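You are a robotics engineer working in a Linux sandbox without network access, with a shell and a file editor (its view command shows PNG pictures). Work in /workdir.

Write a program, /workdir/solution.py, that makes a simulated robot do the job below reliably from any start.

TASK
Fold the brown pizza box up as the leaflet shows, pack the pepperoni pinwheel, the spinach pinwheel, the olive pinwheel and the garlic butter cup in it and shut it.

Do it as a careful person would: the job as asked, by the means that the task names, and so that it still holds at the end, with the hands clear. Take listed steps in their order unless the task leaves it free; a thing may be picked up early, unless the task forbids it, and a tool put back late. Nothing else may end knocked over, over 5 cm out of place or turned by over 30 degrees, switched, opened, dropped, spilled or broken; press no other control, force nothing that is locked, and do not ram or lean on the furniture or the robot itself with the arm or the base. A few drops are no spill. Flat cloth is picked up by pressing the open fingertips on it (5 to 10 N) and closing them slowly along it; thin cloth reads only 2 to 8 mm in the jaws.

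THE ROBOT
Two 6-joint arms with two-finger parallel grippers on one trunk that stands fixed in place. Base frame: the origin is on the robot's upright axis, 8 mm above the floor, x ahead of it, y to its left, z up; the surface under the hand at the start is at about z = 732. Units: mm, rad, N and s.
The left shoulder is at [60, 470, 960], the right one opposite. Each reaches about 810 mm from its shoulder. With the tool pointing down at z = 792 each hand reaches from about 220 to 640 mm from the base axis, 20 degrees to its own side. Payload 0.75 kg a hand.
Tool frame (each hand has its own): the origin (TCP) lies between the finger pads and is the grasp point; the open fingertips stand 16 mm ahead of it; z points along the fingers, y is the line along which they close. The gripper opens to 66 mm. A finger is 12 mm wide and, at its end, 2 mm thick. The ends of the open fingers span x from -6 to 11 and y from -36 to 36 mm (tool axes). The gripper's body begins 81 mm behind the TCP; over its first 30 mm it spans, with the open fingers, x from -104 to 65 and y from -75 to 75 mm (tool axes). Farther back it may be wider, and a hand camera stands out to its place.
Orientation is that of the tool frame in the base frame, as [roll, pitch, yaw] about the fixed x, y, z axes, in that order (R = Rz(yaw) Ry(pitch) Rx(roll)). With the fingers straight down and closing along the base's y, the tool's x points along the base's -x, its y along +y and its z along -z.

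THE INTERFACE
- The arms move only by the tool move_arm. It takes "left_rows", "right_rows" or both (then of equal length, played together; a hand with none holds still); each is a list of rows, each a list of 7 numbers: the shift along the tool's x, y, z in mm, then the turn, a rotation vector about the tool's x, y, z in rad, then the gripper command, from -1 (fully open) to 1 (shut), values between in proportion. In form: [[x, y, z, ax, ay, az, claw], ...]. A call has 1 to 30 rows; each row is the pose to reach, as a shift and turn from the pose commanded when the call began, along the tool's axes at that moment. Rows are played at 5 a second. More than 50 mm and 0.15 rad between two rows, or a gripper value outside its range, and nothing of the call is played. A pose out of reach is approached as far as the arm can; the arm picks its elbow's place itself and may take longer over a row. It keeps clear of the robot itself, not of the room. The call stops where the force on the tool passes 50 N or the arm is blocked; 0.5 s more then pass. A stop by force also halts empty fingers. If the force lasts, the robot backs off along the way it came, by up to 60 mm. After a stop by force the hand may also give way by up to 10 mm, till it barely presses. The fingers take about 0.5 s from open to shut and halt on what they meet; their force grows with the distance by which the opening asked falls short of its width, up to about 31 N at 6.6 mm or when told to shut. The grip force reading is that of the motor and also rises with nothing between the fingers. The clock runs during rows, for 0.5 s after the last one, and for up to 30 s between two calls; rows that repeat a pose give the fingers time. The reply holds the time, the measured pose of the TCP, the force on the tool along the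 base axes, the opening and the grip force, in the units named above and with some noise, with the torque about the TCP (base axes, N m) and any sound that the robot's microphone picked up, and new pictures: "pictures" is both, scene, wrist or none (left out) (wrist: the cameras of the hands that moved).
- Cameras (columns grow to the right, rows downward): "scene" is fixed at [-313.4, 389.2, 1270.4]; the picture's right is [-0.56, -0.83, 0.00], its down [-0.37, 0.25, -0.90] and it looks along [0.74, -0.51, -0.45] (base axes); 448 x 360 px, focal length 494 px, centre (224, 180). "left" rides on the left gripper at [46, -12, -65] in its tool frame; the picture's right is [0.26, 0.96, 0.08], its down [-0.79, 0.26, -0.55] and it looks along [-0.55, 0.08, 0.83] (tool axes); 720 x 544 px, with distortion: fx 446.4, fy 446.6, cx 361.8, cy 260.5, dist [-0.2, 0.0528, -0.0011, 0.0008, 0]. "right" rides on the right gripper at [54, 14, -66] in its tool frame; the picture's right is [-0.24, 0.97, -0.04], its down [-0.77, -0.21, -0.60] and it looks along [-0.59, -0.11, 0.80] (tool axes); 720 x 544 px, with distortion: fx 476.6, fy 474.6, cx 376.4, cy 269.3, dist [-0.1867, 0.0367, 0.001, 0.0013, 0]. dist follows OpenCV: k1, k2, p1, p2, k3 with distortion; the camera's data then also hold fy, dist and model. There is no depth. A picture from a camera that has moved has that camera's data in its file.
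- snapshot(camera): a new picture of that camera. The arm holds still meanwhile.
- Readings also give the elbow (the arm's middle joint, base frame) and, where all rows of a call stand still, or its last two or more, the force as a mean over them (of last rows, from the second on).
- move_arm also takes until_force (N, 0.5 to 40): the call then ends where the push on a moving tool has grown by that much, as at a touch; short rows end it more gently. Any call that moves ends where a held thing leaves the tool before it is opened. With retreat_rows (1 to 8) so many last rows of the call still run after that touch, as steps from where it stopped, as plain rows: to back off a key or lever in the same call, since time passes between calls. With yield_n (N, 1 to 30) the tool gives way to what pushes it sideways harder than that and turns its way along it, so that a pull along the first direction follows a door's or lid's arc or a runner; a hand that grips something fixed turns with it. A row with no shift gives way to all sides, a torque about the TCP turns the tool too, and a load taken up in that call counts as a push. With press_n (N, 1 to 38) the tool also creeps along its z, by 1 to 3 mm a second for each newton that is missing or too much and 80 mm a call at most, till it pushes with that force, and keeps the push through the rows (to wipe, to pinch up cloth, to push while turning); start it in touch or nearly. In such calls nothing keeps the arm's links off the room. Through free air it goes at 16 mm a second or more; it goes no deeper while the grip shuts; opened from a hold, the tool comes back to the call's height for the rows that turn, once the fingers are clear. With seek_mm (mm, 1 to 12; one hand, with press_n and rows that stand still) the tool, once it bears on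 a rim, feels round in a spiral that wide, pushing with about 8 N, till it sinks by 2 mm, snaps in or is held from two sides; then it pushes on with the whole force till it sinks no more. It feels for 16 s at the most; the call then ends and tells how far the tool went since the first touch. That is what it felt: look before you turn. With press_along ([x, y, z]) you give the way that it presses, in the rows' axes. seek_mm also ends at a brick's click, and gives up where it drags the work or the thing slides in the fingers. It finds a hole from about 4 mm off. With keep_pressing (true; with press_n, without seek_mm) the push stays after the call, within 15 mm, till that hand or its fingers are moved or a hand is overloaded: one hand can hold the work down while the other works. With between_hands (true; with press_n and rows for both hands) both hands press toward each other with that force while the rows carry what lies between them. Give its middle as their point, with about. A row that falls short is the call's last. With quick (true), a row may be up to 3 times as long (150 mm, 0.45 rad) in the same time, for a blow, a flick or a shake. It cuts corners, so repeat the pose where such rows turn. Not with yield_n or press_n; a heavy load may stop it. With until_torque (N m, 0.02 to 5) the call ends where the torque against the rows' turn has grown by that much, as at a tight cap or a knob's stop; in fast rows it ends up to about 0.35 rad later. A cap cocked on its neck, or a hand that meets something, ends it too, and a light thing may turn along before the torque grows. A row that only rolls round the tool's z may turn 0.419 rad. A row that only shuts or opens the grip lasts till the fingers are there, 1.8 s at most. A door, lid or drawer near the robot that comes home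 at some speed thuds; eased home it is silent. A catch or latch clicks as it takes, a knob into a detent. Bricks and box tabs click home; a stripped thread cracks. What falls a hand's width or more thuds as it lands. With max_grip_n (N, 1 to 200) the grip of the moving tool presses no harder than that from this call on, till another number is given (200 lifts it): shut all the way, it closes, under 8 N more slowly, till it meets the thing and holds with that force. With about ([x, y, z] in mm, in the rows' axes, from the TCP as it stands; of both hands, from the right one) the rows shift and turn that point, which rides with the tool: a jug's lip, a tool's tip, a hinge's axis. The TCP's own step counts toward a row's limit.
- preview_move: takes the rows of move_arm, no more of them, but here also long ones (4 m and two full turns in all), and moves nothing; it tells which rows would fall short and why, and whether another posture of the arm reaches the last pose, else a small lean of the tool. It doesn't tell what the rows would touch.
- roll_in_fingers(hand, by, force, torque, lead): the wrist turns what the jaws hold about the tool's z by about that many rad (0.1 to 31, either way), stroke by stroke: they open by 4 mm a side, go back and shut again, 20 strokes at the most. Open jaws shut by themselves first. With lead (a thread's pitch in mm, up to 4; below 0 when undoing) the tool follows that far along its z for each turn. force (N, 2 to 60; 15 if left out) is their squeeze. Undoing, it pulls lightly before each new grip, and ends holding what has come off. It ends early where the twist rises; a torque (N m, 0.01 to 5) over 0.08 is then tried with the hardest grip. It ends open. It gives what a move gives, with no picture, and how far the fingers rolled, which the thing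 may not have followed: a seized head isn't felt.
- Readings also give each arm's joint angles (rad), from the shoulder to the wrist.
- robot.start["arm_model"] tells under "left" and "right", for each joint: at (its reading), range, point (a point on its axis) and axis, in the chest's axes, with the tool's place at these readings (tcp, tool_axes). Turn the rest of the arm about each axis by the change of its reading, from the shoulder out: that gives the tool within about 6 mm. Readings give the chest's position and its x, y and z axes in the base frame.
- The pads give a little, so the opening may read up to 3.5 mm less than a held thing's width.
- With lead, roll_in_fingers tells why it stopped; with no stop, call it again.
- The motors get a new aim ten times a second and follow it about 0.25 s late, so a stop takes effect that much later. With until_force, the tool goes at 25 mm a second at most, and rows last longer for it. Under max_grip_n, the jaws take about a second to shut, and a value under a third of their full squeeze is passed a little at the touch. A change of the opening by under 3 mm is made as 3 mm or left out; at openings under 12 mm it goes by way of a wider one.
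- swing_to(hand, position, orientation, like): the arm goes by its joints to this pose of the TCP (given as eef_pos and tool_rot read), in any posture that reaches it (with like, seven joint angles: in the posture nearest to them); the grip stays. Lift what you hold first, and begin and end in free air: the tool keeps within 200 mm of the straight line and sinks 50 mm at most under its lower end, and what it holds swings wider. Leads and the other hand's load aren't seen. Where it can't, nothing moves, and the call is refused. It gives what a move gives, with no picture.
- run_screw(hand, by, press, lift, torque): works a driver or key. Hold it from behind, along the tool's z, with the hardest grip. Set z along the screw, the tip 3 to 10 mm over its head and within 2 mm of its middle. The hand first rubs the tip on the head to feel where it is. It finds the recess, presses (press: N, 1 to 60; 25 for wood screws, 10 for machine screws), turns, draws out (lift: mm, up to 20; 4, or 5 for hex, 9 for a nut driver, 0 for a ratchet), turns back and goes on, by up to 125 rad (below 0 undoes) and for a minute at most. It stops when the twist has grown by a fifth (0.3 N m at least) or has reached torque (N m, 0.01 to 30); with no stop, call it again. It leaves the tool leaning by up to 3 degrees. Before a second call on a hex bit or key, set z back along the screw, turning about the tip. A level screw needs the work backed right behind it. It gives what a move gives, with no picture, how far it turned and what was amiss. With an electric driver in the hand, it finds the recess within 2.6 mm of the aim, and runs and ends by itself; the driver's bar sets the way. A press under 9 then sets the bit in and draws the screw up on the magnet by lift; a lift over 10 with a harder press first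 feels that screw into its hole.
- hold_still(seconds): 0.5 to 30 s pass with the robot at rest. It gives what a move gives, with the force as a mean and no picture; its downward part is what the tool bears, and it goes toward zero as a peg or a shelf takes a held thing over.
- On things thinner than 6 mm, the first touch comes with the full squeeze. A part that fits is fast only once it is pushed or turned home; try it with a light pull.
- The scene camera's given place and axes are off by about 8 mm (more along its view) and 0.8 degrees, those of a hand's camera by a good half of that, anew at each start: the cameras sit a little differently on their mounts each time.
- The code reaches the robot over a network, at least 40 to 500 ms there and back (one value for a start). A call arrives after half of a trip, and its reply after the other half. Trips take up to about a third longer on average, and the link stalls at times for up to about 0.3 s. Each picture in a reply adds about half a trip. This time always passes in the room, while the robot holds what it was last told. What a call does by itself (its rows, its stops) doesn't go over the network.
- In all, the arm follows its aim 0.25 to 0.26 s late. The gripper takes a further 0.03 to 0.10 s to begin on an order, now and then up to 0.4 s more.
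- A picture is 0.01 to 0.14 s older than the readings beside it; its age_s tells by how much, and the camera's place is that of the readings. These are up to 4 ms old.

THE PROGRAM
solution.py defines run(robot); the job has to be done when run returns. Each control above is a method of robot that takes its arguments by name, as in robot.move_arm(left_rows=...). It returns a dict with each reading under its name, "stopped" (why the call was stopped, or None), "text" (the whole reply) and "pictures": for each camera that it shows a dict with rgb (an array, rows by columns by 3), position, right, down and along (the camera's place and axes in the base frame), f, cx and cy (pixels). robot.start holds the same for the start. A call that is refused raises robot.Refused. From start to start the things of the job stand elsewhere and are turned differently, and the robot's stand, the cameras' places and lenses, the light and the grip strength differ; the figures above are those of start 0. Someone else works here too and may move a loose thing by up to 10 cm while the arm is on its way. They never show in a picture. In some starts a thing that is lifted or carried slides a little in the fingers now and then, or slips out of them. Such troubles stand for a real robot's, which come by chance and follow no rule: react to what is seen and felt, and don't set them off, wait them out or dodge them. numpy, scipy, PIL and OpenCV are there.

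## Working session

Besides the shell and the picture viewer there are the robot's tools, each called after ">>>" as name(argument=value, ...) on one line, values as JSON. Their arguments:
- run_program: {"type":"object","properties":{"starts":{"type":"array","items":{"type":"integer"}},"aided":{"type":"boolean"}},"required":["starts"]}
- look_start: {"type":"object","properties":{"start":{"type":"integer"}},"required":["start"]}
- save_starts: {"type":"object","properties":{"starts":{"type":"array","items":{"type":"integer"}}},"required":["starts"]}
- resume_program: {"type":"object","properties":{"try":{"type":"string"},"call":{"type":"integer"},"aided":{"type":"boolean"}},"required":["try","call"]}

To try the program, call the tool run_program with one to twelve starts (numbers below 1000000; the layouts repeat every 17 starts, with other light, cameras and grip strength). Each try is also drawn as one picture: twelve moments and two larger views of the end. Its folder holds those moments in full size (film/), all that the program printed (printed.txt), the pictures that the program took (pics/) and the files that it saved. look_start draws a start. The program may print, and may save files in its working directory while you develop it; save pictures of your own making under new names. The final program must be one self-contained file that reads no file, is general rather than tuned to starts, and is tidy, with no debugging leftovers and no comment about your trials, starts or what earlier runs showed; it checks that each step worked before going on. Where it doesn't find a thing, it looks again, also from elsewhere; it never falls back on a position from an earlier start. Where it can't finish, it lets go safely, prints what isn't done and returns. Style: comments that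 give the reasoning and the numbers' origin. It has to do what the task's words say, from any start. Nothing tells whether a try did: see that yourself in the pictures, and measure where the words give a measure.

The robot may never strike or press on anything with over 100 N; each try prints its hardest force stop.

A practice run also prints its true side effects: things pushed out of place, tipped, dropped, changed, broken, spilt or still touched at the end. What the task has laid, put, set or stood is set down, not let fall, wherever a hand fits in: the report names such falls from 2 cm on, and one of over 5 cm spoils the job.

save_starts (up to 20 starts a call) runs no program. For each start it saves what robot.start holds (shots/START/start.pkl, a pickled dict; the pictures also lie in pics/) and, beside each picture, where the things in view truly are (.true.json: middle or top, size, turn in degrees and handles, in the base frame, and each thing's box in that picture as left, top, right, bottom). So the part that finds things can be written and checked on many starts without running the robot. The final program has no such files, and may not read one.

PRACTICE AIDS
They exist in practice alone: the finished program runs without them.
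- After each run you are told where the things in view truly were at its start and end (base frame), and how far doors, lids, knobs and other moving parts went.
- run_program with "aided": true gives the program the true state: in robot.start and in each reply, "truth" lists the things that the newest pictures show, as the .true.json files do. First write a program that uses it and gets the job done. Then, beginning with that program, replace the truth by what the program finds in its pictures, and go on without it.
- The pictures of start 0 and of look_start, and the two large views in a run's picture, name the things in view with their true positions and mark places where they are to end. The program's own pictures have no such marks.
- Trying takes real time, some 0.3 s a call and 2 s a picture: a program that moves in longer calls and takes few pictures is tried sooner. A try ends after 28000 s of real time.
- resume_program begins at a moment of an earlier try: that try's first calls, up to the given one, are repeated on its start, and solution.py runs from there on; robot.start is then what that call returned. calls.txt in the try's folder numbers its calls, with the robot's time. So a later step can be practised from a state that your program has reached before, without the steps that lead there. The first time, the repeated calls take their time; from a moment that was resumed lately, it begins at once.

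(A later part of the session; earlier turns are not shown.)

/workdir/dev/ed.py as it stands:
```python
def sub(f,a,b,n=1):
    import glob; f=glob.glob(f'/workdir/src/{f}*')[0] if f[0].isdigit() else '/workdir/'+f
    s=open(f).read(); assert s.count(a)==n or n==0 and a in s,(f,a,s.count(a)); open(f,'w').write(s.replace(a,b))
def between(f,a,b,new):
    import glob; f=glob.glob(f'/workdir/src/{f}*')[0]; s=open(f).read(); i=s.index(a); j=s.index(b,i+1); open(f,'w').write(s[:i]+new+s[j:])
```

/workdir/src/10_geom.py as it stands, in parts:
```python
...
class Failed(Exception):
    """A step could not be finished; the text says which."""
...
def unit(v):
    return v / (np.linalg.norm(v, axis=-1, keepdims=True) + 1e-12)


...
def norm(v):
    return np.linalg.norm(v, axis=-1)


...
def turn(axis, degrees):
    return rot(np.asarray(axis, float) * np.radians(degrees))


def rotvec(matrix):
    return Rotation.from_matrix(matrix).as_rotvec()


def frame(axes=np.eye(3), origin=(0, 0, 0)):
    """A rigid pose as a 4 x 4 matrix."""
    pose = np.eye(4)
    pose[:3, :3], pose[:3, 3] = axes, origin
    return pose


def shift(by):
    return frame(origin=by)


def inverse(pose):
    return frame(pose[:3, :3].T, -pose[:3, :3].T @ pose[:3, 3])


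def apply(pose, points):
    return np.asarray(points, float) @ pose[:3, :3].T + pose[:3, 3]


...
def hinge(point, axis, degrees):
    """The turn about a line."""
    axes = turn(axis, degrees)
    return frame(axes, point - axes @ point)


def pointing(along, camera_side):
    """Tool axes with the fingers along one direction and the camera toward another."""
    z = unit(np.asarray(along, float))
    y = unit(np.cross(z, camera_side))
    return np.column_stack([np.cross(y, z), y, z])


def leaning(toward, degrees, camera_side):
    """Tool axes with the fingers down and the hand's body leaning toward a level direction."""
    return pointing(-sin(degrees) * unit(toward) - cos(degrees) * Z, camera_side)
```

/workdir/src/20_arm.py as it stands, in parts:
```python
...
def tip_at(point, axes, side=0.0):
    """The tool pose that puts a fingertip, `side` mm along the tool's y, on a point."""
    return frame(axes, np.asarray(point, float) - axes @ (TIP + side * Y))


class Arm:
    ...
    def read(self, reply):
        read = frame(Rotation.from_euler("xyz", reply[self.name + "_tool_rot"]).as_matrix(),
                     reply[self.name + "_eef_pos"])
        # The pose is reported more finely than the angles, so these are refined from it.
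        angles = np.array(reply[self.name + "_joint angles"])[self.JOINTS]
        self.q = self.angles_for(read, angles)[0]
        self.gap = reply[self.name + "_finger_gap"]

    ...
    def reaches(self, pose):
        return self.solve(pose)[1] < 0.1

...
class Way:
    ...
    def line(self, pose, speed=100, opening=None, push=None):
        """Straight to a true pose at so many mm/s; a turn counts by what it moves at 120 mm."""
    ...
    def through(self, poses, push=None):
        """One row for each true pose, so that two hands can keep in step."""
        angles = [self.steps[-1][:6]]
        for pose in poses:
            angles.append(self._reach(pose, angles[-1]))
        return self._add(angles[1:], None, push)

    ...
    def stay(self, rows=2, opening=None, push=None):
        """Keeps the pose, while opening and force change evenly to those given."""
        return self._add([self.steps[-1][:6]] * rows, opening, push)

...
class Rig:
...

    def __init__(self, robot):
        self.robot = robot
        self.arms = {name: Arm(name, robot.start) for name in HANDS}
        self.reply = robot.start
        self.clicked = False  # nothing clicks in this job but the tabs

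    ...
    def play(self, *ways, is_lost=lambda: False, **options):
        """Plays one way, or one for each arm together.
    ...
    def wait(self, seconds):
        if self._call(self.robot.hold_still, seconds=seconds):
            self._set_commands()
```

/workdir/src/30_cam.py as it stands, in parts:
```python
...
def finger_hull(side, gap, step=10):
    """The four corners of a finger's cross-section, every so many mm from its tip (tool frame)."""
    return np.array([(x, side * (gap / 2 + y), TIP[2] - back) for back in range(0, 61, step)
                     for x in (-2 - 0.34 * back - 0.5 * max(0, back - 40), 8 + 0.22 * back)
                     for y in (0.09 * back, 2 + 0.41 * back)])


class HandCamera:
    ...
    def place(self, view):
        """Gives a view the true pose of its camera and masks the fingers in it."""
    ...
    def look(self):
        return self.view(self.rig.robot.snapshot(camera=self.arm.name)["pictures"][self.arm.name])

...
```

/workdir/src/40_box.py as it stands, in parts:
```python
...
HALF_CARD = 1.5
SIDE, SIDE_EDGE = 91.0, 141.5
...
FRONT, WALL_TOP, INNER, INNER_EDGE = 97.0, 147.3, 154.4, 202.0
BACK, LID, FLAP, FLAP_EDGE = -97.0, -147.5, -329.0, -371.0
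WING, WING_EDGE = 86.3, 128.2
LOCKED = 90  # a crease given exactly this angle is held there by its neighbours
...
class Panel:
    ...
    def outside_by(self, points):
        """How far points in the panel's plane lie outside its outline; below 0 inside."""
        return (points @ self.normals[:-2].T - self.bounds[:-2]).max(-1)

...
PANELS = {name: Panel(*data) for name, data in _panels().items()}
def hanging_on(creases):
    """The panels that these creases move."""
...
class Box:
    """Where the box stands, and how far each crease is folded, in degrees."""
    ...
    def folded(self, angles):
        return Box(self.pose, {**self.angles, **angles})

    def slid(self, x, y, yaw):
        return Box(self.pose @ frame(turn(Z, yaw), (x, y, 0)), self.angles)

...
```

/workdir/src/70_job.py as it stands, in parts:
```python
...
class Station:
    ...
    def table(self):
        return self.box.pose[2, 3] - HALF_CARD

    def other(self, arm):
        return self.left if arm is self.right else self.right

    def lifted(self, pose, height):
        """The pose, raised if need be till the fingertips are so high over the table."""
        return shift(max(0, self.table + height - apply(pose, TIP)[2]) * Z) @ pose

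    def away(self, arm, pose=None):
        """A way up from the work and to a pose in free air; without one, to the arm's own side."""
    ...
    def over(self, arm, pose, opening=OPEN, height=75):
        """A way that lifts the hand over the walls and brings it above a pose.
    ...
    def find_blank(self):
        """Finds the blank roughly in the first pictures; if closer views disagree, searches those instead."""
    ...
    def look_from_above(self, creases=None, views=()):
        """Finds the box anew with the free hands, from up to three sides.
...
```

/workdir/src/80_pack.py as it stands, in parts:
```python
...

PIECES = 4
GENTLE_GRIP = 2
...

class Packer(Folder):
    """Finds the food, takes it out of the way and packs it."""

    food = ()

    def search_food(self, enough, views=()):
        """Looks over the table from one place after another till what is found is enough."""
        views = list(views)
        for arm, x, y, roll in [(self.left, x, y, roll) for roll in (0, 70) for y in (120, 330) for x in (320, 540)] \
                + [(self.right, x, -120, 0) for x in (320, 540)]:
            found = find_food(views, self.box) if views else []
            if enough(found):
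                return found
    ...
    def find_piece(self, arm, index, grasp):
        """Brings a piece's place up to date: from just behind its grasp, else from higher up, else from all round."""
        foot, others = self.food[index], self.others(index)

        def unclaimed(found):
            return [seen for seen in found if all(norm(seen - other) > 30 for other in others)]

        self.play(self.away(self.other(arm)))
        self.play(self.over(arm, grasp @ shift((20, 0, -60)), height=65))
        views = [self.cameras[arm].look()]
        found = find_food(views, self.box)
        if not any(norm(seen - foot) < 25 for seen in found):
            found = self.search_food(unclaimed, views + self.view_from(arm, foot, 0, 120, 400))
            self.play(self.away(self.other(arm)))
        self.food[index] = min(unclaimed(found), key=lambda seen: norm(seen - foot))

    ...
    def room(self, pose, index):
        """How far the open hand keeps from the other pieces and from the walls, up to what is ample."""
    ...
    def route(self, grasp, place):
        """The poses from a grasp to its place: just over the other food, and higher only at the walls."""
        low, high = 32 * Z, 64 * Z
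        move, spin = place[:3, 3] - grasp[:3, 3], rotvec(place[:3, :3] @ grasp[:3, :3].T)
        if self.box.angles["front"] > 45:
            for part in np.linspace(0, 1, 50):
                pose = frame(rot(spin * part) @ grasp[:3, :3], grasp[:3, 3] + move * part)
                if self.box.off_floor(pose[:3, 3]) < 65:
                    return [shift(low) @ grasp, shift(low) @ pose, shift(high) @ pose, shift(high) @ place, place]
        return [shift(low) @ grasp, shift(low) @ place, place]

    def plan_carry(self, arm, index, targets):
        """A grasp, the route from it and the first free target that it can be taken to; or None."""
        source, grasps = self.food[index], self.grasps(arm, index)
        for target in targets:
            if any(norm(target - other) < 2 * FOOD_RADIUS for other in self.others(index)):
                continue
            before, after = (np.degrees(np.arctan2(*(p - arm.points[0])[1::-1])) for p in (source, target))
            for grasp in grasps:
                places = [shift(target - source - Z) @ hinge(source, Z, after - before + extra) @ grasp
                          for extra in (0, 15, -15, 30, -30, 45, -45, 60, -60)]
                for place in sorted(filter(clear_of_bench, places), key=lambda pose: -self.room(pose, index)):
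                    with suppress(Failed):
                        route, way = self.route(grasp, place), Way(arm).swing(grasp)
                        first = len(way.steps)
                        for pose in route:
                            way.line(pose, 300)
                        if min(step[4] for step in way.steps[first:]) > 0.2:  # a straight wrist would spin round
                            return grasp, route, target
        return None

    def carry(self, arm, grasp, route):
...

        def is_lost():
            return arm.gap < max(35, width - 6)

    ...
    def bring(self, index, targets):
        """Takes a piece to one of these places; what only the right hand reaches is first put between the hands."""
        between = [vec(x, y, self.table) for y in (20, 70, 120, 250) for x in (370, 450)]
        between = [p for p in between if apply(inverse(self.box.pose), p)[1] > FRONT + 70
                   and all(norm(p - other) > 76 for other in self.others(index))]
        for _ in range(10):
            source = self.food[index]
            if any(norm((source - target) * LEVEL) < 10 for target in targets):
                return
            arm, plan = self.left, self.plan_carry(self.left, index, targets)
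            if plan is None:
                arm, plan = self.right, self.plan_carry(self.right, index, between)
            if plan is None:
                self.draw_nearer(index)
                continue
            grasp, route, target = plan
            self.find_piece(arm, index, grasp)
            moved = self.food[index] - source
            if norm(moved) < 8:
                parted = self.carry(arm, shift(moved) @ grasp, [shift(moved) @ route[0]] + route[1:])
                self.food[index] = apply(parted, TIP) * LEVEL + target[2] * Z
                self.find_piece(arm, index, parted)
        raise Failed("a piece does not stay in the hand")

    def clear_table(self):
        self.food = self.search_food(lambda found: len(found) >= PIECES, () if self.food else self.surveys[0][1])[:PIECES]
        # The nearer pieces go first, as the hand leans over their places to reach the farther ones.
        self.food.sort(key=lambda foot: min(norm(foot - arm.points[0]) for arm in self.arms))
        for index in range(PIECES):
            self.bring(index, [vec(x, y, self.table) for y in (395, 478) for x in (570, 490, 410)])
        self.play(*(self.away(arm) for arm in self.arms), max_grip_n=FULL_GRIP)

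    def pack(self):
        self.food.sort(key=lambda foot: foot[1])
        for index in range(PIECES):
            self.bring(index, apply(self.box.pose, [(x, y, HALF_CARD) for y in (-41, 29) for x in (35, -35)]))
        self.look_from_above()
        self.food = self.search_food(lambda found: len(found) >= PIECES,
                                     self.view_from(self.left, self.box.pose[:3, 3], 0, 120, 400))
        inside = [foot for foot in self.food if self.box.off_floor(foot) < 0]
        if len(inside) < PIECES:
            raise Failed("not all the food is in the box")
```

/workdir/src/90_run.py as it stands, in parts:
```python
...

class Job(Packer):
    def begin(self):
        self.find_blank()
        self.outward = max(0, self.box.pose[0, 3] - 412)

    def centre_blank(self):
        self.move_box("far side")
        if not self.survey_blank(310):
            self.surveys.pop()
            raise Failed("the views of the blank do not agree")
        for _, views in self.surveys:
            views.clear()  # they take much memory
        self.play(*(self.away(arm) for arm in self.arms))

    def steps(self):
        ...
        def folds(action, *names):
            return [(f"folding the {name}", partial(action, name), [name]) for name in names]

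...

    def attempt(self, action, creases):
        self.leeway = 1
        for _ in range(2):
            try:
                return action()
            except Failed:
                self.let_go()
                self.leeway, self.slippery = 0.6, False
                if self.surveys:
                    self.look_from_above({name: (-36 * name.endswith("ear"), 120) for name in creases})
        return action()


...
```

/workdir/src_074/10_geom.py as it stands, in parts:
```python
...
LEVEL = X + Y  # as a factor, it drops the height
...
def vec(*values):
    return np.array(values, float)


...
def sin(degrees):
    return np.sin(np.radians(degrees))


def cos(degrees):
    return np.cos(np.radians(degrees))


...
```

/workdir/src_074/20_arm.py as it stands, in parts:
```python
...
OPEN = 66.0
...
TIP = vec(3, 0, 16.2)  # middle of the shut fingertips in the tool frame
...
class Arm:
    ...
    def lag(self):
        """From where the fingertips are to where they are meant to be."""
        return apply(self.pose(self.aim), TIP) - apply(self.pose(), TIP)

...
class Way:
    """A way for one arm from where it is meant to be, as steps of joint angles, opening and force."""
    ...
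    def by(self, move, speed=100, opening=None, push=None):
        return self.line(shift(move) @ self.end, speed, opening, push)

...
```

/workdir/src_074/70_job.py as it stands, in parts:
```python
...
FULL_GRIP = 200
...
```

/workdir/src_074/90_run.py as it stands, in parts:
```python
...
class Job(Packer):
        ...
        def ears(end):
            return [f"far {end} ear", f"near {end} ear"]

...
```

```bash
cd /workdir && cat > src/72_slide.py <<'EOF'
# --------------------------------------------------------------------------- holding and sliding the box

# Where the box is slid to for each fold (x, y, yaw): the middle of the room that is left between the
# arms' reach, the robot's own bench and the leaflet at the back of the table.
PLACES = {"far side": (365, 105, 3), "near side": (420, 20, -11),
          "far front ear": (400, 58, -3), "near front ear": (400, 58, -3),
          "far back ear": (367, -50, -3), "near back ear": (404, -50, 1), "front": (400, -10, 0),
          "far wing": (368, 135, -3), "near wing": (386, 170, 9), "flap": (388, 175, 0), "lid": (388, 70, -1)}
PLACE_TOLERANCE = vec(8, 11, 3)  # what that room allows
BY_THE_EDGE = ("near side", "near wing", "flap")  # for these a finger needs table under it, close to the robot


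class Slider(Station):
    """Holds the box down and slides it about."""

    def __init__(self, robot):
        super().__init__(robot)
        self.outward = 0  # how much farther out than usual the table may begin
        self.leeway = 1  # the share of the places' tolerance that is used
        self.slippery = False  # whether the fingertips fail to take the box along by pressing on it

    @property
    def overhang(self):
        """How far the folded flap leans out over the end of the lid."""
        return (FLAP - FLAP_EDGE) * max(0, cos(self.box.angles["flap"])) * (self.box.angles["flap"] > 45)

    def holding(self, arm, x, y, lean=32):
        """The pose with both fingertips on the card, which keep it from turning.

        The hand leans to its own side, out of the other's way.
        """
        behind = Y * arm.side
        return self.box.pose @ tip_at((x, y, HALF_CARD + 5 * sin(lean)), leaning(behind, lean, -behind))

    def pressing(self, arm, pose, force):
        """A way that comes down on a pose, slowly at the end, and then presses."""
        return self.over(arm, pose).line(shift(12 * Z) @ pose).line(pose, 30).stay(2, push=-force * Z)

    def hold(self, arm, x, y, lean=32, force=18):
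        """Presses the box on the table, after a look at where it now is.

        18 N withstand the other hand's push and, with the joints' friction, still read under the 50 N stop.
        """
        view = self.cameras[self.other(arm)].look()
        self.play(self.away(self.other(arm)))
        self.play(self.over(arm, self.holding(arm, x, y, lean)))
        self.look([arm], views=[view])
        self.play(self.pressing(arm, self.holding(arm, x, y, lean), force))

    def foothold(self, arm):
        """The pose in which a hand takes its half of the box along.

        It presses on the card, not too near the robot, or else stands against its end of the box.
        """
        is_up = self.box.angles["front" if arm is self.left else "flap"] > 30
        if not self.slippery:
            y, lean = (-260, 20) if arm is self.right else (0 if is_up else 150, 32)
            return self.holding(arm, np.clip(340 - apply(self.box.pose, (0, y, 0))[0], 0, 48), y, lean)
        if arm is self.left:
            y, z, lean = (FRONT + HALF_CARD, 9, 7) if is_up else (INNER_EDGE, -1, 7)
        else:
            y, z, lean = (FLAP - HALF_CARD, -1, 14) if is_up else (FLAP_EDGE, -1, 7)
        return self.box.pose @ tip_at((15, y, z), leaning(arm.side * Y, lean, -X), arm.side * OPEN / 2)

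    def slide(self, arms, move, spin):
        """Shifts and turns the box by 8 mm a row, with the hands in step."""
        path = [shift(move * part) @ hinge(self.box.pose[:3, 3], Z, spin * part)
                for part in np.linspace(0, 1, int((norm(move) + 5 * abs(spin)) / 8) + 2)]
        poses = {arm: self.foothold(arm) for arm in arms}
        # Hands that take the box by its ends come down beside it and then close in.
        outward = {arm: self.slippery * arm.side * self.box.pose[:3, 1] for arm in arms}
        gap, ways = 10 + self.overhang, []
        for arm, pose in poses.items():
            down = 5 * (apply(pose, TIP + arm.side * OPEN / 2 * Y)[2] < self.table + 5) if self.slippery else 8
            ways.append(self.pressing(arm, shift(gap * outward[arm]) @ pose, down))
        self.play(*ways)
        self.play(*(Way(arm).line(pose, 15)
                    .stay(3, push=arm.push - 5 * outward[arm] + 3 * unit((path[-1] @ pose - pose)[:3, 3]))
                    .through([step @ pose for step in path]).stay(2).by(gap * outward[arm], 30, push=arm.push / 3)
                    for arm, pose in poses.items()))
        self.box.pose = path[-1] @ self.box.pose
        self.play(*(self.away(arm) for arm in arms))

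    def move_box(self, place):
        """Slides the box to a place with both hands, in goes of up to 140 mm with a look after each."""
        x, y, yaw = PLACES[place] + self.outward * X * (place in BY_THE_EDGE)
        last_goes = 0
        for _ in range(14):
            begin = self.box.pose[:3, 3]
            move, spin = vec(x, y, begin[2]) - begin, yaw - np.degrees(rotvec(self.box.pose[:3, :3])[2])
            if np.all(np.abs([*move[:2], spin]) < self.leeway * PLACE_TOLERANCE):
                return
            part = min(1, 140 / (norm(move) + 1))
            arms, move, spin = self.arms, move * part, spin * part
            if not all(self.left.reaches(shift(up * Z - 20 * Y) @ self.foothold(self.left)) for up in (0, 100)):
                arms, move, spin = [self.right], 70 * Y, 0
            # The hand that is more in the other's way goes first.
            for arm in sorted(arms, key=lambda arm: norm((arm.pose() - self.foothold(self.other(arm)))[:3, 3])):
                self.play(self.over(arm, self.foothold(arm), height=100))
            self.look(arms)
            if norm(self.box.pose[:3, 3] - begin) < 10:  # else it has been moved, and the go is planned anew
                self.slide(arms, move, spin)
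                self.look_from_above()
                last_goes += part == 1
                if norm(begin + move - self.box.pose[:3, 3]) > 15 + 0.4 * norm(move) or last_goes == 4:
                    self.slippery = not self.slippery  # it does not follow, so it is taken the other way
        raise Failed("the box does not slide to where both hands reach it")


EOF
cat > src/75_fold.py <<'EOF'
# --------------------------------------------------------------------------- bending one crease

SET = 0.6  # a crease held for 8 s keeps this share of its angle; under about 13 degrees it keeps none
LIFTED = 9  # from this angle on, a fingertip fits under a panel's edge


class Bender(Slider):
    """Lifts a panel off the table and bends its crease, while the other hand holds the box."""

    def crease(self, name, along):
        """A frame on a crease: x points out along the unfolded panel, z to where it folds."""
        panel = PANELS[name]
        out = np.cross(Z, panel.axis)
        axes = np.column_stack([out, np.cross(Z, out), Z])
        return self.box.panel(panel.parent) @ frame(axes, panel.point + np.abs(panel.axis) * along)

    def scoop(self, name, along, camera_side, lean=12):
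        """A function that gives the pose with the outer fingertip at (out, up) from a crease."""
        crease = self.crease(name, along)
        axes = leaning(crease[:3, 0], lean, self.box.pose[:3, :3] @ camera_side)
        side = OPEN / 2 * np.sign(axes[:, 1] @ crease[:3, 0])
        return lambda out, up: tip_at(apply(crease, (out, 0, up)), axes, side)

    def prise_up(self, arm, name, length, along, camera_side, to, forces):
        """Lifts the edge of a panel that lies flat, `length` from its crease; tells if one of the forces did it."""
        for force in forces:
            self.play(self.over(arm, self.scoop(name, along, camera_side)(length, 0)))
            self.look([arm])
            if self.walk_under(arm, self.crease(name, along), length, camera_side, to, force):
                return True
        return False

    def walk_under(self, arm, crease, length, camera_side, to, force):
        """Gets the outer fingertip under a panel's edge and lifts it to an angle.

        The tip is too blunt to be wedged in, and friction alone lifts the edge only a little. So one
        corner of the tip presses against the edge and takes it up by 4 mm; the hand then tilts till the
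        other corner is below the card, and turns that corner in under it.
        """
        axes, outward, aside = crease[:3, :3], crease[:3, 0], self.box.pose[:3, :3] @ camera_side
        holder = self.other(arm)

        def at(angle, lean, tilt, yaw, off=0 * X):
            slopes = np.tan(np.radians((lean, tilt, yaw)))
            tool = pointing(slopes[1] * aside - slopes[0] * outward - Z, aside - slopes[2] * outward)
            edge = apply(crease, turn(-Y, angle) @ (length, 0, -HALF_CARD) + off)
            return tip_at(edge - 5 * tool[:, 0], tool, OPEN / 2 * np.sign(tool[:, 1] @ outward))

        def brace(newtons):  # the holding arm is soft too, and would be pushed along with the box
            return Way(holder).stay(3).stay(5, push=holder.push * Z + newtons * outward)

        # Lean, tilt and yaw of the hand: across the tip's 10 mm, 15 degrees make 2.6 mm, a little over its thickness.
        corner, stepped, under = (10, 0, 14), (10, 15, 14), (16, 15, -5)
        beside = at(0, *corner, (7 + self.overhang, 0, 14))
        way = self.over(arm, beside).line(beside)
        self.play(way.line(at(0, *corner, 7 * X), 30).stay(2, push=-8 * Z))
        way = Way(arm).line(at(0, *corner), 15).stay(5, push=axes @ (-force, 0, -8))
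        way.line(at(0, *corner, Z), 1, push=-force * outward)  # slowly, or the arm springs up from the table
        self.play(way.line(at(0, *corner, 3.7 * Z), 5, push=axes @ (-force, 0, 1)), brace(force - 3))
        self.play(Way(arm).line(at(0, *stepped, 4 * Z), 15).stay(2).line(at(0, *under, 4.5 * Z), 15))
        # With no edge to push against, the finger has gone on inward. It cannot slip over a folded flap.
        if arm.lag @ outward > 9 and self.box.angles["flap"] < 45:
            self.play(Way(arm).by(20 * Z, 30, push=0 * Z), brace(0))
            return False
        way = Way(arm).stay(2, push=axes @ (-8, 0, 1))
        for angle in np.linspace(np.degrees(7 / length), to, 8):
            way.line(at(angle, *under), 6 + angle / 3, push=axes @ turn(-Y, angle) @ (-8, 0, 3))
        self.play(way, brace(4))
        return True

    def touching(self, name, angle, pose, hull):
        """Moves a pose along a panel's normal till a finger just touches its outer face."""
        panel = self.box.folded({name: angle}).panel(name)
        local = apply(inverse(panel) @ pose, hull)
        depth = local[PANELS[name].outside_by(local) < 0, 2].max(initial=local[:4, 2].max())
        pose = shift(-(depth + HALF_CARD) * panel[:3, 2]) @ pose
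        return pose @ shift(-max(0, self.table + 3 - apply(pose, hull)[:, 2].min()) * Z)

    def bend(self, arm, name, at, radius, to, force, most, opening=OPEN, dwell=8):
        """Pushes a panel round its crease, keeps it there till the crease has set, and lets it back.

        The push begins with `force` and grows up to `most` for as long as the finger falls short.
        """
        axes, begin = self.crease(name, 0)[:3, :3], self.box.angles[name]
        hull = finger_hull(np.sign(at(radius, 0)[:3, 1] @ axes @ (1, 0, -1)), opening, 1)

        def pose(angle):
            return self.touching(name, angle, at(radius * cos(angle), radius * sin(angle)), hull)

        def off(angle):
            return shift(12 * unit(axes @ turn(-Y, angle) @ -Z * LEVEL)) @ pose(angle)

        way = self.over(arm, off(begin), opening, 70).line(off(begin)).stay(1)
        for angle in np.linspace(begin, to, int(abs(to - begin) / 8) + 2):
            inward = 2 * force * max(0, 1 - angle / 60)  # this keeps the finger under a low panel
            way.line(pose(angle), 50, push=axes @ turn(-Y, angle) @ (-inward, 0, force))
        self.play(way, max_grip_n=FULL_GRIP)
        normal, until = axes @ turn(-Y, to) @ Z, self.rig.reply["clock"] + dwell
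        while self.rig.reply["clock"] < until:
            force = np.clip(force + 0.8 * arm.lag @ normal, 0, most)  # 0.8 N/mm is about the arm's stiffness
            self.play(Way(arm).stay(2, push=force * normal))
        way, rest = Way(arm), max(begin, SET * to)
        for angle in np.linspace(to, rest - 8, 5)[1:]:
            way.line(pose(angle), 60, push=0 * Z)
        self.play(way.line(off(rest - 8)).line(self.lifted(way.end, 75)))
        self.box.angles[name] = rest

    def raise_panel(self, arm, name, length, alongs, camera_side, to, most, goal):
        """Prises a panel up and bends it, harder and farther each time, till it is seen to rest at the goal.

        `alongs` are the places along the crease for prising and for bending.
        """
        bends = 0
        for force in (13.5, 15, 16.5, 18, 18, 18, 18, 18, 18):
            short = goal - self.box.angles[name]
            if short < 2 + bends:
                return
            outward, views = self.crease(name, 0)[:3, 0], []
            if self.box.angles[name] < LIFTED:
                self.box.angles[name] = 0
                self.prise_up(arm, name, length, alongs[0], camera_side, 50, [force])
                self.rig.wait(3)
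                self.play(Way(arm).by(26 * outward, 30, push=0 * Z))
            else:
                to, bends = min(to + (bends > 0) * min(short / SET, 8), 164), bends + 1
                self.bend(arm, name, self.scoop(name, alongs[1], camera_side), length - 11, to, 4, most, dwell=13)
                views.append(self.cameras[arm].look())
                self.play(Way(arm).by(30 * Z - 45 * outward + 25 * arm.side * Y).stay(1))
                self.box.angles.update(dict.fromkeys(hanging_on([name])[1:], -7))  # a side's ears get bent back
            self.look([arm], {name: (0, 120)}, views=views)
        raise Failed(f"the {name} does not stand up")


# --------------------------------------------------------------------------- the leaflet's folds

class Folder(Bender):
    """Folds the box. Each crease is bent to the angle at which it is to rest, divided by SET."""

    def raise_side(self, name):
        """From 135 degrees on a side's ears bear on the flat walls and have to give, hence up to 24 N."""
        self.move_box(name)
        self.hold(self.right, -25 if name == "far side" else 15, -12)
        self.raise_panel(self.left, name, SIDE_EDGE - SIDE, (45, 82), -Y, to=147, most=24, goal=83)

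    def fold_ear(self, name):
        """An ear has to rest about square, or it jams the wall that comes up behind it."""
        arm, held_at, to, least = (self.left, -32, 152, 82) if "front" in name else (self.right, 21, 159, 89)
        side, opening = 1 if "far" in name else -1, 32  # the idle finger stays within the hand's own width
        self.move_box(name)
        self.hold(self.other(arm), -27 * side, held_at, force=12)
        behind = self.box.pose[:3, 1] * arm.side
        camera_side = -behind - 0.06 * X * (name == "near back ear")  # there the wrist is near its stop

        def at(out, up):
            # A push high on the ear would tip the side in, so the hand leans away and touches it 14 mm up.
            crease = self.crease(name, side * (SIDE + 14))
            outside = unit(crease[:3, :3] @ (up, 0, -out))
            axes = leaning((outside + 0.5 * behind) * LEVEL, 14, camera_side)
            return tip_at(apply(crease, (out, 0, up)), axes, -opening / 2 * np.sign(axes[:, 1] @ crease[:3, 2]))

        for more in (0, 3, 6):
            if self.box.angles[name] > least - more / 2:
                return
            self.bend(arm, name, at, 45, to + more, 1, 2, opening)
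            self.box.angles[PANELS[name].parent] = 78  # the side gives way a little
            self.look([arm], {name: (-36, 120)})
        if self.box.angles[name] < least - 4:
            raise Failed(f"the {name} does not stay folded")

    def front_stands(self):
        """Whether the front wall rests high enough to be rolled over, as seen from before it."""
        held, before = self.box.pose, self.scoop("front", 0, -X, 38)(140, 80)
        self.play(self.over(self.left, before, height=115).line(before))
        self.look([self.left], {"front": (0, 90)})
        if norm((self.box.pose - held)[:3, 3]) < 6:  # from here the wall's angle can pass for so small a shift
            self.box.pose = held
        return self.box.angles["front"] > 35

    def raise_front(self):
        """Lifted by its edge, the front's three creases share the angle and none of them sets.

        So the finger goes on under it at once, to the outer wall, and pushes that against the ears.
        """
        arm, is_flat = self.left, self.box.angles["front"] < LIFTED
        if is_flat:
            self.box.angles["front"] = 0
            self.move_box("front")
        self.hold(self.right, 0, -19)
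        if is_flat and not self.prise_up(arm, "front", INNER_EDGE - FRONT, 0, -X, 20, (11.5, 13, 14.5, 16)):
            raise Failed("the finger keeps slipping off the front wall")
        at, inward = self.scoop("front", 0, -X, 38), -self.box.pose[:3, 1]
        way = Way(arm) if is_flat else self.over(arm, at(125, 8)).line(at(125, 8)).line(at(95, 8), 40)
        way.line(at(98 * cos(32), 98 * sin(32)), 30, push=inward).stay(2).line(at(32, 24), 40).stay(2)
        self.play(way.line(at(18, 36), 40, push=3 * inward).line(at(HALF_CARD, 40), 40, push=5 * inward))
        self.rig.wait(8)
        self.play(Way(arm).line(at(60, 60), 70, push=0 * Z).line(at(140, 80)))
        if not self.front_stands():
            raise Failed("the front wall does not stay up")

    def right_sides(self):
        """Sides that lean out hold the ears' ends up, in the way of the inner wall."""
        for name in ("far side", "near side"):
            at = self.scoop(name, 74, -Y, -10)
            self.play(self.over(self.left, at(20, 60), height=105))
            self.bend(self.left, name, at, 38, 94, 2, 3, dwell=1)

    def astride(self, out, up, opening, lean):
        """The left hand astride the front wall, with its inner fingertip at (out, up) from the wall's foot."""
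        crease = self.crease("front", 30)
        axes = leaning(crease[:3, 0], lean, -self.box.pose[:3, 0])
        return tip_at(apply(crease, (out, 0, up)), axes, -opening / 2 * np.sign(axes[:, 1] @ crease[:3, 0]))

    def roll_over(self):
        """The inner finger rolls the inner wall over the ears and down; then the jaws pinch both walls together."""
        arm = self.left
        if not self.right.push.any():
            self.hold(self.right, 0, -19)
        self.right_sides()
        # The wall is first pushed upright: by its upper half, or from below once that has been bent over.
        if self.box.angles["top"] + self.box.angles["inner"] < 60:
            if not self.front_stands():  # the ears may have caught on it
                self.raise_front()
            path = [(86 * cos(angle), 86 * sin(angle), 46, 15) for angle in (35, 50, 60, 70, 80, 90)]
        else:
            path = [(out - OPEN * cos(38), up + OPEN * sin(38), OPEN, 38)
                    for out, up in ((90, 24), (32, 24), (18, 36), (4, 44))]
        before, outward = self.astride(100, *path[0][1:]), self.box.pose[:3, 1]
        way = self.over(arm, before, path[0][2], 115).line(before)
        for point in path:
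            way.line(self.astride(*point), 50)
        self.play(way, max_grip_n=FULL_GRIP)
        self.box.angles.update(front=58, top=50, inner=20)  # where it would spring back to
        # The finger goes round the inner crease, which ends 7 mm in and 51 mm up. It pushes close to that
        # crease, so that the outer one bends too, and waits half way for both to set.
        for angle, radius in ((60, 32), (40, 26), (20, 22), (0, 22), (-20, 28), (-40, 36)):
            out = -7 - radius * cos(angle) - HALF_CARD * sin(-angle)
            up = 51 + (radius + 3 * (angle > 0)) * sin(angle) + HALF_CARD * cos(angle)
            lean = np.interp(angle, (-50, 0), (0, 15))
            opening = (6 - out) / cos(lean) if angle < 0 else 44  # the outer finger backs the wall, with play
            push = np.interp(angle, (0, 60), (7, 3)) * (-sin(angle) * outward - cos(angle) * Z)
            way = Way(arm).line(self.astride(out, up, opening, lean), 15, opening, push)
            self.play(way.stay(15 if angle == 0 else 1))
        self.play(Way(self.right).stay(2, push=0 * Z).by(65 * Z - 20 * Y).by(-50 * Y))
        # Only a pinch at the inner wall's lower edge has the lever to drag its tabs over the floor.
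        self.play(Way(arm).line(self.astride(-27, 3, 30, -7), 20, 30, -5 * Z).stay(10))
        self.play(Way(arm).stay(1, push=0 * Z).line(self.astride(-3.5, 6, 0, -5), 15, 0).stay(2))
        if arm.gap < 5:  # that is a single layer of card
            self.box.angles.update(front=40, top=0, inner=0)
            raise Failed("the inner wall does not roll over")
        self.box.angles.update(front=89, top=76, inner=102)  # the tabs stand on the floor and hold its top up

    def lock_tabs(self):
        """The right hand presses on the wall's top while the left eases its pinch, till the tabs click home."""
        # The pinch has drawn the wall to the middle of the jaws.
        self.box = self.box.slid(0, apply(inverse(self.box.pose) @ self.left.pose(), TIP)[1] - (FRONT - 3), 0)
        spot = self.box.pose @ tip_at((-70, FRONT - 5, 54), leaning(-X - 0.22 * Y, 29, -Y))
        outward = self.box.pose[:3, 1]
        self.play(self.over(self.right, shift(-130 * outward) @ spot, 0, 85))
        for _ in range(3):
            self.play(Way(self.right).line(shift(30 * Z) @ spot).stay(1).line(shift(12 * Z) @ spot, 40)
                      .line(spot, 20).stay(4, push=-12 * Z))
            if self.right.lag[2] < 8:
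                break
            spot = shift(5 * np.sign(self.right.lag @ outward) * outward) @ spot  # it slipped off the wall
            self.play(Way(self.right).stay(2, push=0 * Z).by(30 * Z))
        # The pinch takes the tabs past their slots; they drop in as the inner wall springs back.
        for force in (18, 25, 31, 31):
            self.play(Way(self.right).stay(6, push=-force * Z).stay(20), Way(self.left).stay(1), max_grip_n=9)
            self.play(Way(self.left).stay(1, opening=14).stay(8), max_grip_n=FULL_GRIP)
            if self.rig.clicked:
                break
            self.play(Way(self.left).stay(1, opening=0).stay(3))
        self.play(Way(self.left).line(self.astride(-22, 18, 36, 0), 30, 36), Way(self.right).stay(4, push=-24 * Z))
        self.rig.wait(4)
        self.play(Way(self.right).stay(4, push=0 * Z).by(30 * Z).stay(1).by(-130 * Y))
        self.play(Way(self.left).line(self.astride(-36, 18, OPEN, 8), 30, OPEN))
        if not self.rig.clicked:  # a wall that has sprung open in the jaws would lift the box with them
            self.play(self.pressing(self.right, self.holding(self.right, 0, -19), 12))
        self.play(Way(self.left).by(90 * Z, 50))
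        self.play(self.away(self.left))
        if not self.rig.clicked:
            raise Failed("the tabs do not click into their slots")

    def finish_front(self):
        if not self.rig.clicked:
            self.roll_over()
            self.lock_tabs()
        self.box.angles.update({name: LOCKED for name in PANELS
                                if name.endswith(("side", "front ear", "front", "top", "inner"))})

    def raise_back(self, dwell):
        """Lifts the lid by its far end till the back wall stands, and lets it back to where it rests."""
        arm, is_flat = self.right, self.box.angles["flap"] < 45
        length, lift = (BACK - FLAP_EDGE, 16) if is_flat else (BACK - FLAP + HALF_CARD, 28)
        self.lay_lid()
        if not self.prise_up(arm, "back", length, 0, -X, np.degrees(lift / length), (9, 10.5, 12, 13.5)):
            raise Failed("the finger keeps slipping off the lid")
        # Below 20 degrees the lid's edge would jam on the finger, so only then does that slide in.
        at, way = self.scoop("back", 0, -X, 38), Way(arm)
        for angle, radius in ((13, length - 6), (24, length - 12), (34, 208)):
            way.line(at(radius * cos(angle), radius * sin(angle)), 35, push=0 * Z).stay(1)
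        for angle in range(42, 99, 8):
            way.line(at(208 * cos(angle), 208 * sin(angle)), 70)
        self.play(way.line(at(-45, 200), 50))
        self.rig.wait(dwell)
        way = Way(arm)
        for angle, radius in ((85, 208), (70, 208), (55, 208), (40, 212), (36, 300)):
            way.line(at(radius * cos(angle), radius * sin(angle)))
        self.play(way)
        self.box.angles.update(back=36, lid=2)  # less than SET gives, for the lid's weight
        self.look_from_above({"back": (0, 60), "lid": (0, 60)})
        if self.box.angles["back"] < 15:
            raise Failed("the back wall does not come up")

    def lay_lid(self):
        """Presses a raised lid back on the table with the inner finger, till its crease has given in."""
        if not self.left.push.any():
            self.hold(self.left, 0, 0)
        if self.box.angles["back"] + self.box.angles["lid"] > LIFTED:
            poses, radius = [], 225 if self.box.angles["flap"] < 45 else 205  # short of the flap
            for angle in np.linspace(55, 0, 8):
                lean = angle / 4 - 4
                out, up = radius * cos(angle) + OPEN * cos(lean), radius * sin(angle) - OPEN * sin(lean) + 2
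                poses.append(self.scoop("back", 0, -X, lean)(out, up))
            way = self.away(self.right, shift(50 * Z) @ poses[0])
            for pose in poses:
                way.line(pose, 70)
            self.play(way.stay(2, push=-4 * Z))
            self.rig.wait(15)
            self.play(Way(self.right).stay(2, push=0 * Z).by(80 * Z))
        self.box.angles.update(back=0, lid=0)

    def crease_back(self):
        """Folds the back wall up; then lays the lid down again, as only the table can back its wings and flap."""
        if self.box.angles["back"] < 15:
            self.move_box("far wing")
            self.raise_back(1)
        self.lay_lid()

    def fold_wing(self, name):
        """A wing has to rest about square to pass inside its side."""
        self.move_box(name)
        self.hold(self.left, -25 if name == "far wing" else 15, -192, lean=26)
        self.raise_panel(self.right, name, WING_EDGE - WING, (-262, -298), Y, to=152, most=14, goal=88)

    def fold_flap(self):
        """The flap is left short of square: it then springs against the front wall, which keeps the lid shut."""
        self.move_box("flap")
        self.hold(self.left, 10, -184, lean=28)
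        self.raise_panel(self.right, "flap", FLAP - FLAP_EDGE, (0, -50), -X, to=122, most=8, goal=69)

    def open_lid(self):
        if self.box.angles["back"] + self.box.angles["lid"] < LIFTED:
            self.move_box("lid")
        self.raise_back(8)
        self.play(self.away(self.left))

    def shut(self):
        """The right hand swings the lid over and down; the left keeps the box from sliding and tucks the flap in."""
        arm, forward = self.right, self.box.pose[:3, 1]
        back, lid, flap = (self.box.angles[name] for name in ("back", "lid", "flap"))

        def guide(out, up):  # both left fingertips, from the front wall's foot
            return self.box.pose @ tip_at((0, FRONT + out, up), leaning(Y, 42, -Y)) @ shift(-5 * X)

        def on_flap(angle):
            panel = Box(shift(-FRONT * Y)).folded({"back": 90, "lid": 70, "flap": angle}).panel("flap")
            return guide(*apply(panel, (0, FLAP - 27, -HALF_CARD))[1:])

        def on_lid(back, lid, along=56):
            point = apply(self.box.folded({"back": back, "lid": lid}).panel("lid"), (0, LID - along, -HALF_CARD))
            lean = np.interp(back + lid, (95, 130, 161, 180), (50, 38, 36, 20))  # the hand stays behind the lid
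            return tip_at(point, leaning(-forward, lean, -self.box.pose[:3, 0]), OPEN / 2)

        self.play(self.over(self.left, guide(8, 42)).line(guide(8, 42), 40).line(guide(3, 42), 30))
        behind = shift(10 * Z - 25 * forward) @ on_lid(back - 6, lid, 215)
        self.play(self.away(arm, shift(50 * Z - 20 * forward) @ behind).line(behind).stay(2), max_grip_n=FULL_GRIP)
        # The back wall has to stand before the lid bends over, or the wings land on the back ears.
        # So the finger moves in close to the lid's crease as soon as there is room.
        way, nearest = Way(arm).line(on_lid(back - 6, lid, 190)), np.interp(lid, (15, 40), (56, 10))
        for part in np.linspace(0, 1, 8):
            angles = back + (90 - back) * part, lid + 16 * part
            way.line(on_lid(*angles, np.interp(sum(angles), (45, 70, 82, 102), (165, 150, 130, nearest))), 40)
        for angle in np.linspace(lid + 16, 71, 4)[1:]:
            way.line(on_lid(90, angle), 30, push=-1.5 * Z)
        self.box.angles.update(back=90, lid=70)
        self.play(way.stay(2))
        # At 70 degrees the flap's edge is still over the front wall. It is pushed in, and led down behind the wall.
        way = Way(self.left).line(guide(28, 50)).line(guide(28, 110)).stay(1)
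        for angle in np.linspace(flap - 25, 108, 5):
            way.line(on_flap(angle), 25, push=-3 * forward * (angle > flap))
        self.play(way, Way(arm).stay(len(way.steps) - 4).stay(3, push=3 * forward - 1.5 * Z))
        self.play(Way(arm).line(on_lid(90, 82, 58), 6, push=3 * forward - 3 * Z),
                  Way(self.left).line(guide(-15, 63), 7).stay(4))
        way = Way(self.left).line(guide(14, 65), 40, push=0 * Z).stay(1)
        self.play(way.line(guide(10, 42)).line(guide(3, 42), 30), Way(arm).stay(2, push=-3 * Z))
        self.box.angles.update({name: LOCKED for name in PANELS if not name.endswith(("floor", "tab"))})
        self.play(Way(arm).line(on_lid(90, 90, 60), 12).stay(5, push=3 * forward - 12 * Z))
        self.rig.wait(15)
        self.play(Way(arm).stay(3, push=0 * Z).by(30 * Z - 10 * forward, 10))
        self.play(*(self.away(arm) for arm in self.arms))
        self.rig.wait(20)  # a lid that is going to creep open has done so by then
        self.look_from_above({"back": (45, 91), "lid": (30, 96)})
        if min(self.box.angles["back"], self.box.angles["lid"]) < 84:
            raise Failed("the lid does not stay shut")


EOF
python3 - <<'EOF'
exec(open('/workdir/dev/ed.py').read())
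between('80','PIECES = 4','class Packer','''PIECES = 4  # three pinwheels and the cup; they are of a size and all go in, so they need not be told apart
GENTLE_GRIP = 2  # N; the jaws pass this at the touch, and soft food keeps a dent from 7 N on
GRIP_HEIGHT = 14  # the fingertips then end 4 mm over the table
PARKING = [(x, y) for y in (395, 478) for x in (570, 490, 410)]  # to the left of all that the box sweeps
IN_THE_BOX = [(x, y, HALF_CARD) for y in (-41, 29) for x in (35, -35)]  # clear of where wings and flap come down


''')
sub('80','''    food = ()
''','''    def __init__(self, robot):
        super().__init__(robot)
        self.food = []  # the middle of each piece's underside
''')
sub('80','''        if not any(norm(seen - foot) < 25 for seen in found):''','''        if not any(norm(seen - foot) < 25 for seen in unclaimed(found)):''')
sub('80','''        """The poses from a grasp to its place: just over the other food, and higher only at the walls."""
''','''        """The poses from a grasp to its place.

        So that a piece that slips has not far to fall, it goes just over the other food, and higher only at the walls.
        """
''')
sub('80','''            before, after = (np''','''            # The hand turns with the arm's swing about the shoulder, or as little more as gives it room.
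            before, after = (np''')
sub('80','''        def is_lost():
''','''        def is_lost():  # the jaws go on shutting
''')
sub('80','''        """Takes a piece to one of these places; what only the right hand reaches is first put between the hands."""
''','''        """Takes a piece to one of these places, and looks for it after each carry till it is seen there.

        What only the right hand reaches is first put between the hands.
        """
''')
between('80','    def clear_table(self):','        # The nearer pieces','''    def clear_table(self):
        views = () if self.food else self.surveys[0][1]
        self.food = self.search_food(lambda found: len(found) >= PIECES, views)[:PIECES]
''')
sub('80','[vec(x, y, self.table) for y in (395, 478) for x in (570, 490, 410)]','[vec(x, y, self.table) for x, y in PARKING]')
sub('80','apply(self.box.pose, [(x, y, HALF_CARD) for y in (-41, 29) for x in (35, -35)])','apply(self.box.pose, IN_THE_BOX)')
sub('90','''class Job(Packer):
    def begin(self):
        self.find_blank()
''','''class Job(Packer):
    """The steps of the job, and what is done when one of them fails."""

    def begin(self):
        self.find_blank()
        # All that is known of the table's near edge is that the blank's near side lies on the table.
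''')
sub('90','''    def centre_blank(self):
''','''    def centre_blank(self):
        """The joints' errors change with posture, so the calibration is repeated where the work is done."""
''')
sub('90','''    def attempt(self, action, creases):
''','''    def attempt(self, action, creases):
        """Gives a step three tries. Each new one begins from a fresh look and places the box more exactly."""
''')
EOF
cat src/90_run.py | sed -n 1,50p; awk 'length>120{print FILENAME": "FNR": "length}' src/*.py; cat src/*.py > /tmp/final.py; python3 -m pyflakes /tmp/final.py 2>&1 | head; wc /tmp/final.py
```

```text
# --------------------------------------------------------------------------- the job

class Job(Packer):
    """The steps of the job, and what is done when one of them fails."""

    def begin(self):
        self.find_blank()
        # All that is known of the table's near edge is that the blank's near side lies on the table.
        self.outward = max(0, self.box.pose[0, 3] - 412)

    def centre_blank(self):
        """The joints' errors change with posture, so the calibration is repeated where the work is done."""
        self.move_box("far side")
        if not self.survey_blank(310):
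            self.surveys.pop()
            raise Failed("the views of the blank do not agree")
        for _, views in self.surveys:
            views.clear()  # they take much memory
        self.play(*(self.away(arm) for arm in self.arms))

    def steps(self):
        """What is to be done, in the leaflet's order: its name, how, and the creases that it moves."""
        def folds(action, *names):
            return [(f"folding the {name}", partial(action, name), [name]) for name in names]

        return [
            ("finding the box", self.begin, []),
            ("putting the food aside", self.clear_table, []),
            ("bringing the blank between the hands", self.centre_blank, []),
            *folds(self.raise_side, "far side", "near side"),
            *folds(self.fold_ear, "far front ear", "near front ear", "far back ear", "near back ear"),
            ("raising the front wall", self.raise_front, ["front"]),
            ("rolling the inner wall over", self.finish_front, []),
            ("folding up the back wall", self.crease_back, ["back", "lid"]),
            *folds(self.fold_wing, "far wing", "near wing"),
            ("folding in the flap", self.fold_flap, ["flap"]),
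            ("raising the lid", self.open_lid, ["back", "lid"]),
            ("packing the food", self.pack, []),
            ("shutting the lid", self.shut, ["back", "lid"]),
        ]

    def attempt(self, action, creases):
        """Gives a step three tries. Each new one begins from a fresh look and places the box more exactly."""
        self.leeway = 1
        for _ in range(2):
            try:
                return action()
            except Failed:
                self.let_go()
                self.leeway, self.slippery = 0.6, False
python3.13: No module named pyflakes
 1853 12466 96827 /tmp/final.py
```

```bash
cd /workdir && python3 - <<'EOF'
exec(open('/workdir/dev/ed.py').read())
sub('75',"# the idle finger stays within the hand's own width","# so the idle finger passes between the ears' ends")
sub('90',"# All that is known of the table's near edge is that the blank's near side lies on the table.","# Where the blank lies farther out than the places by the edge, the table may begin farther out too.")
EOF
./mk centre-open,shut && CMD=20 ./mock | grep -E 'cmd|FAIL|seconds|Error' | cut -c1-200; ./mk all
```

```text
   bend:1278 right_sides:1386 {'hands': 17.83, 'cmd': 19.42} l:nFE l:nS r:fBE r:nBE 
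   bend:1282 right_sides:1386 {'hands': 17.83, 'cmd': 19.85} r:fBE r:nBE 
   bend:1286 right_sides:1386 {'hands': 17.83, 'cmd': 19.85} l:nS r:fBE r:nBE 
   slide:1149 move_box:1174 {'box': 0.71} l:back l:fBE l:nBE r:flap r:lid shut seconds 1343.0
```

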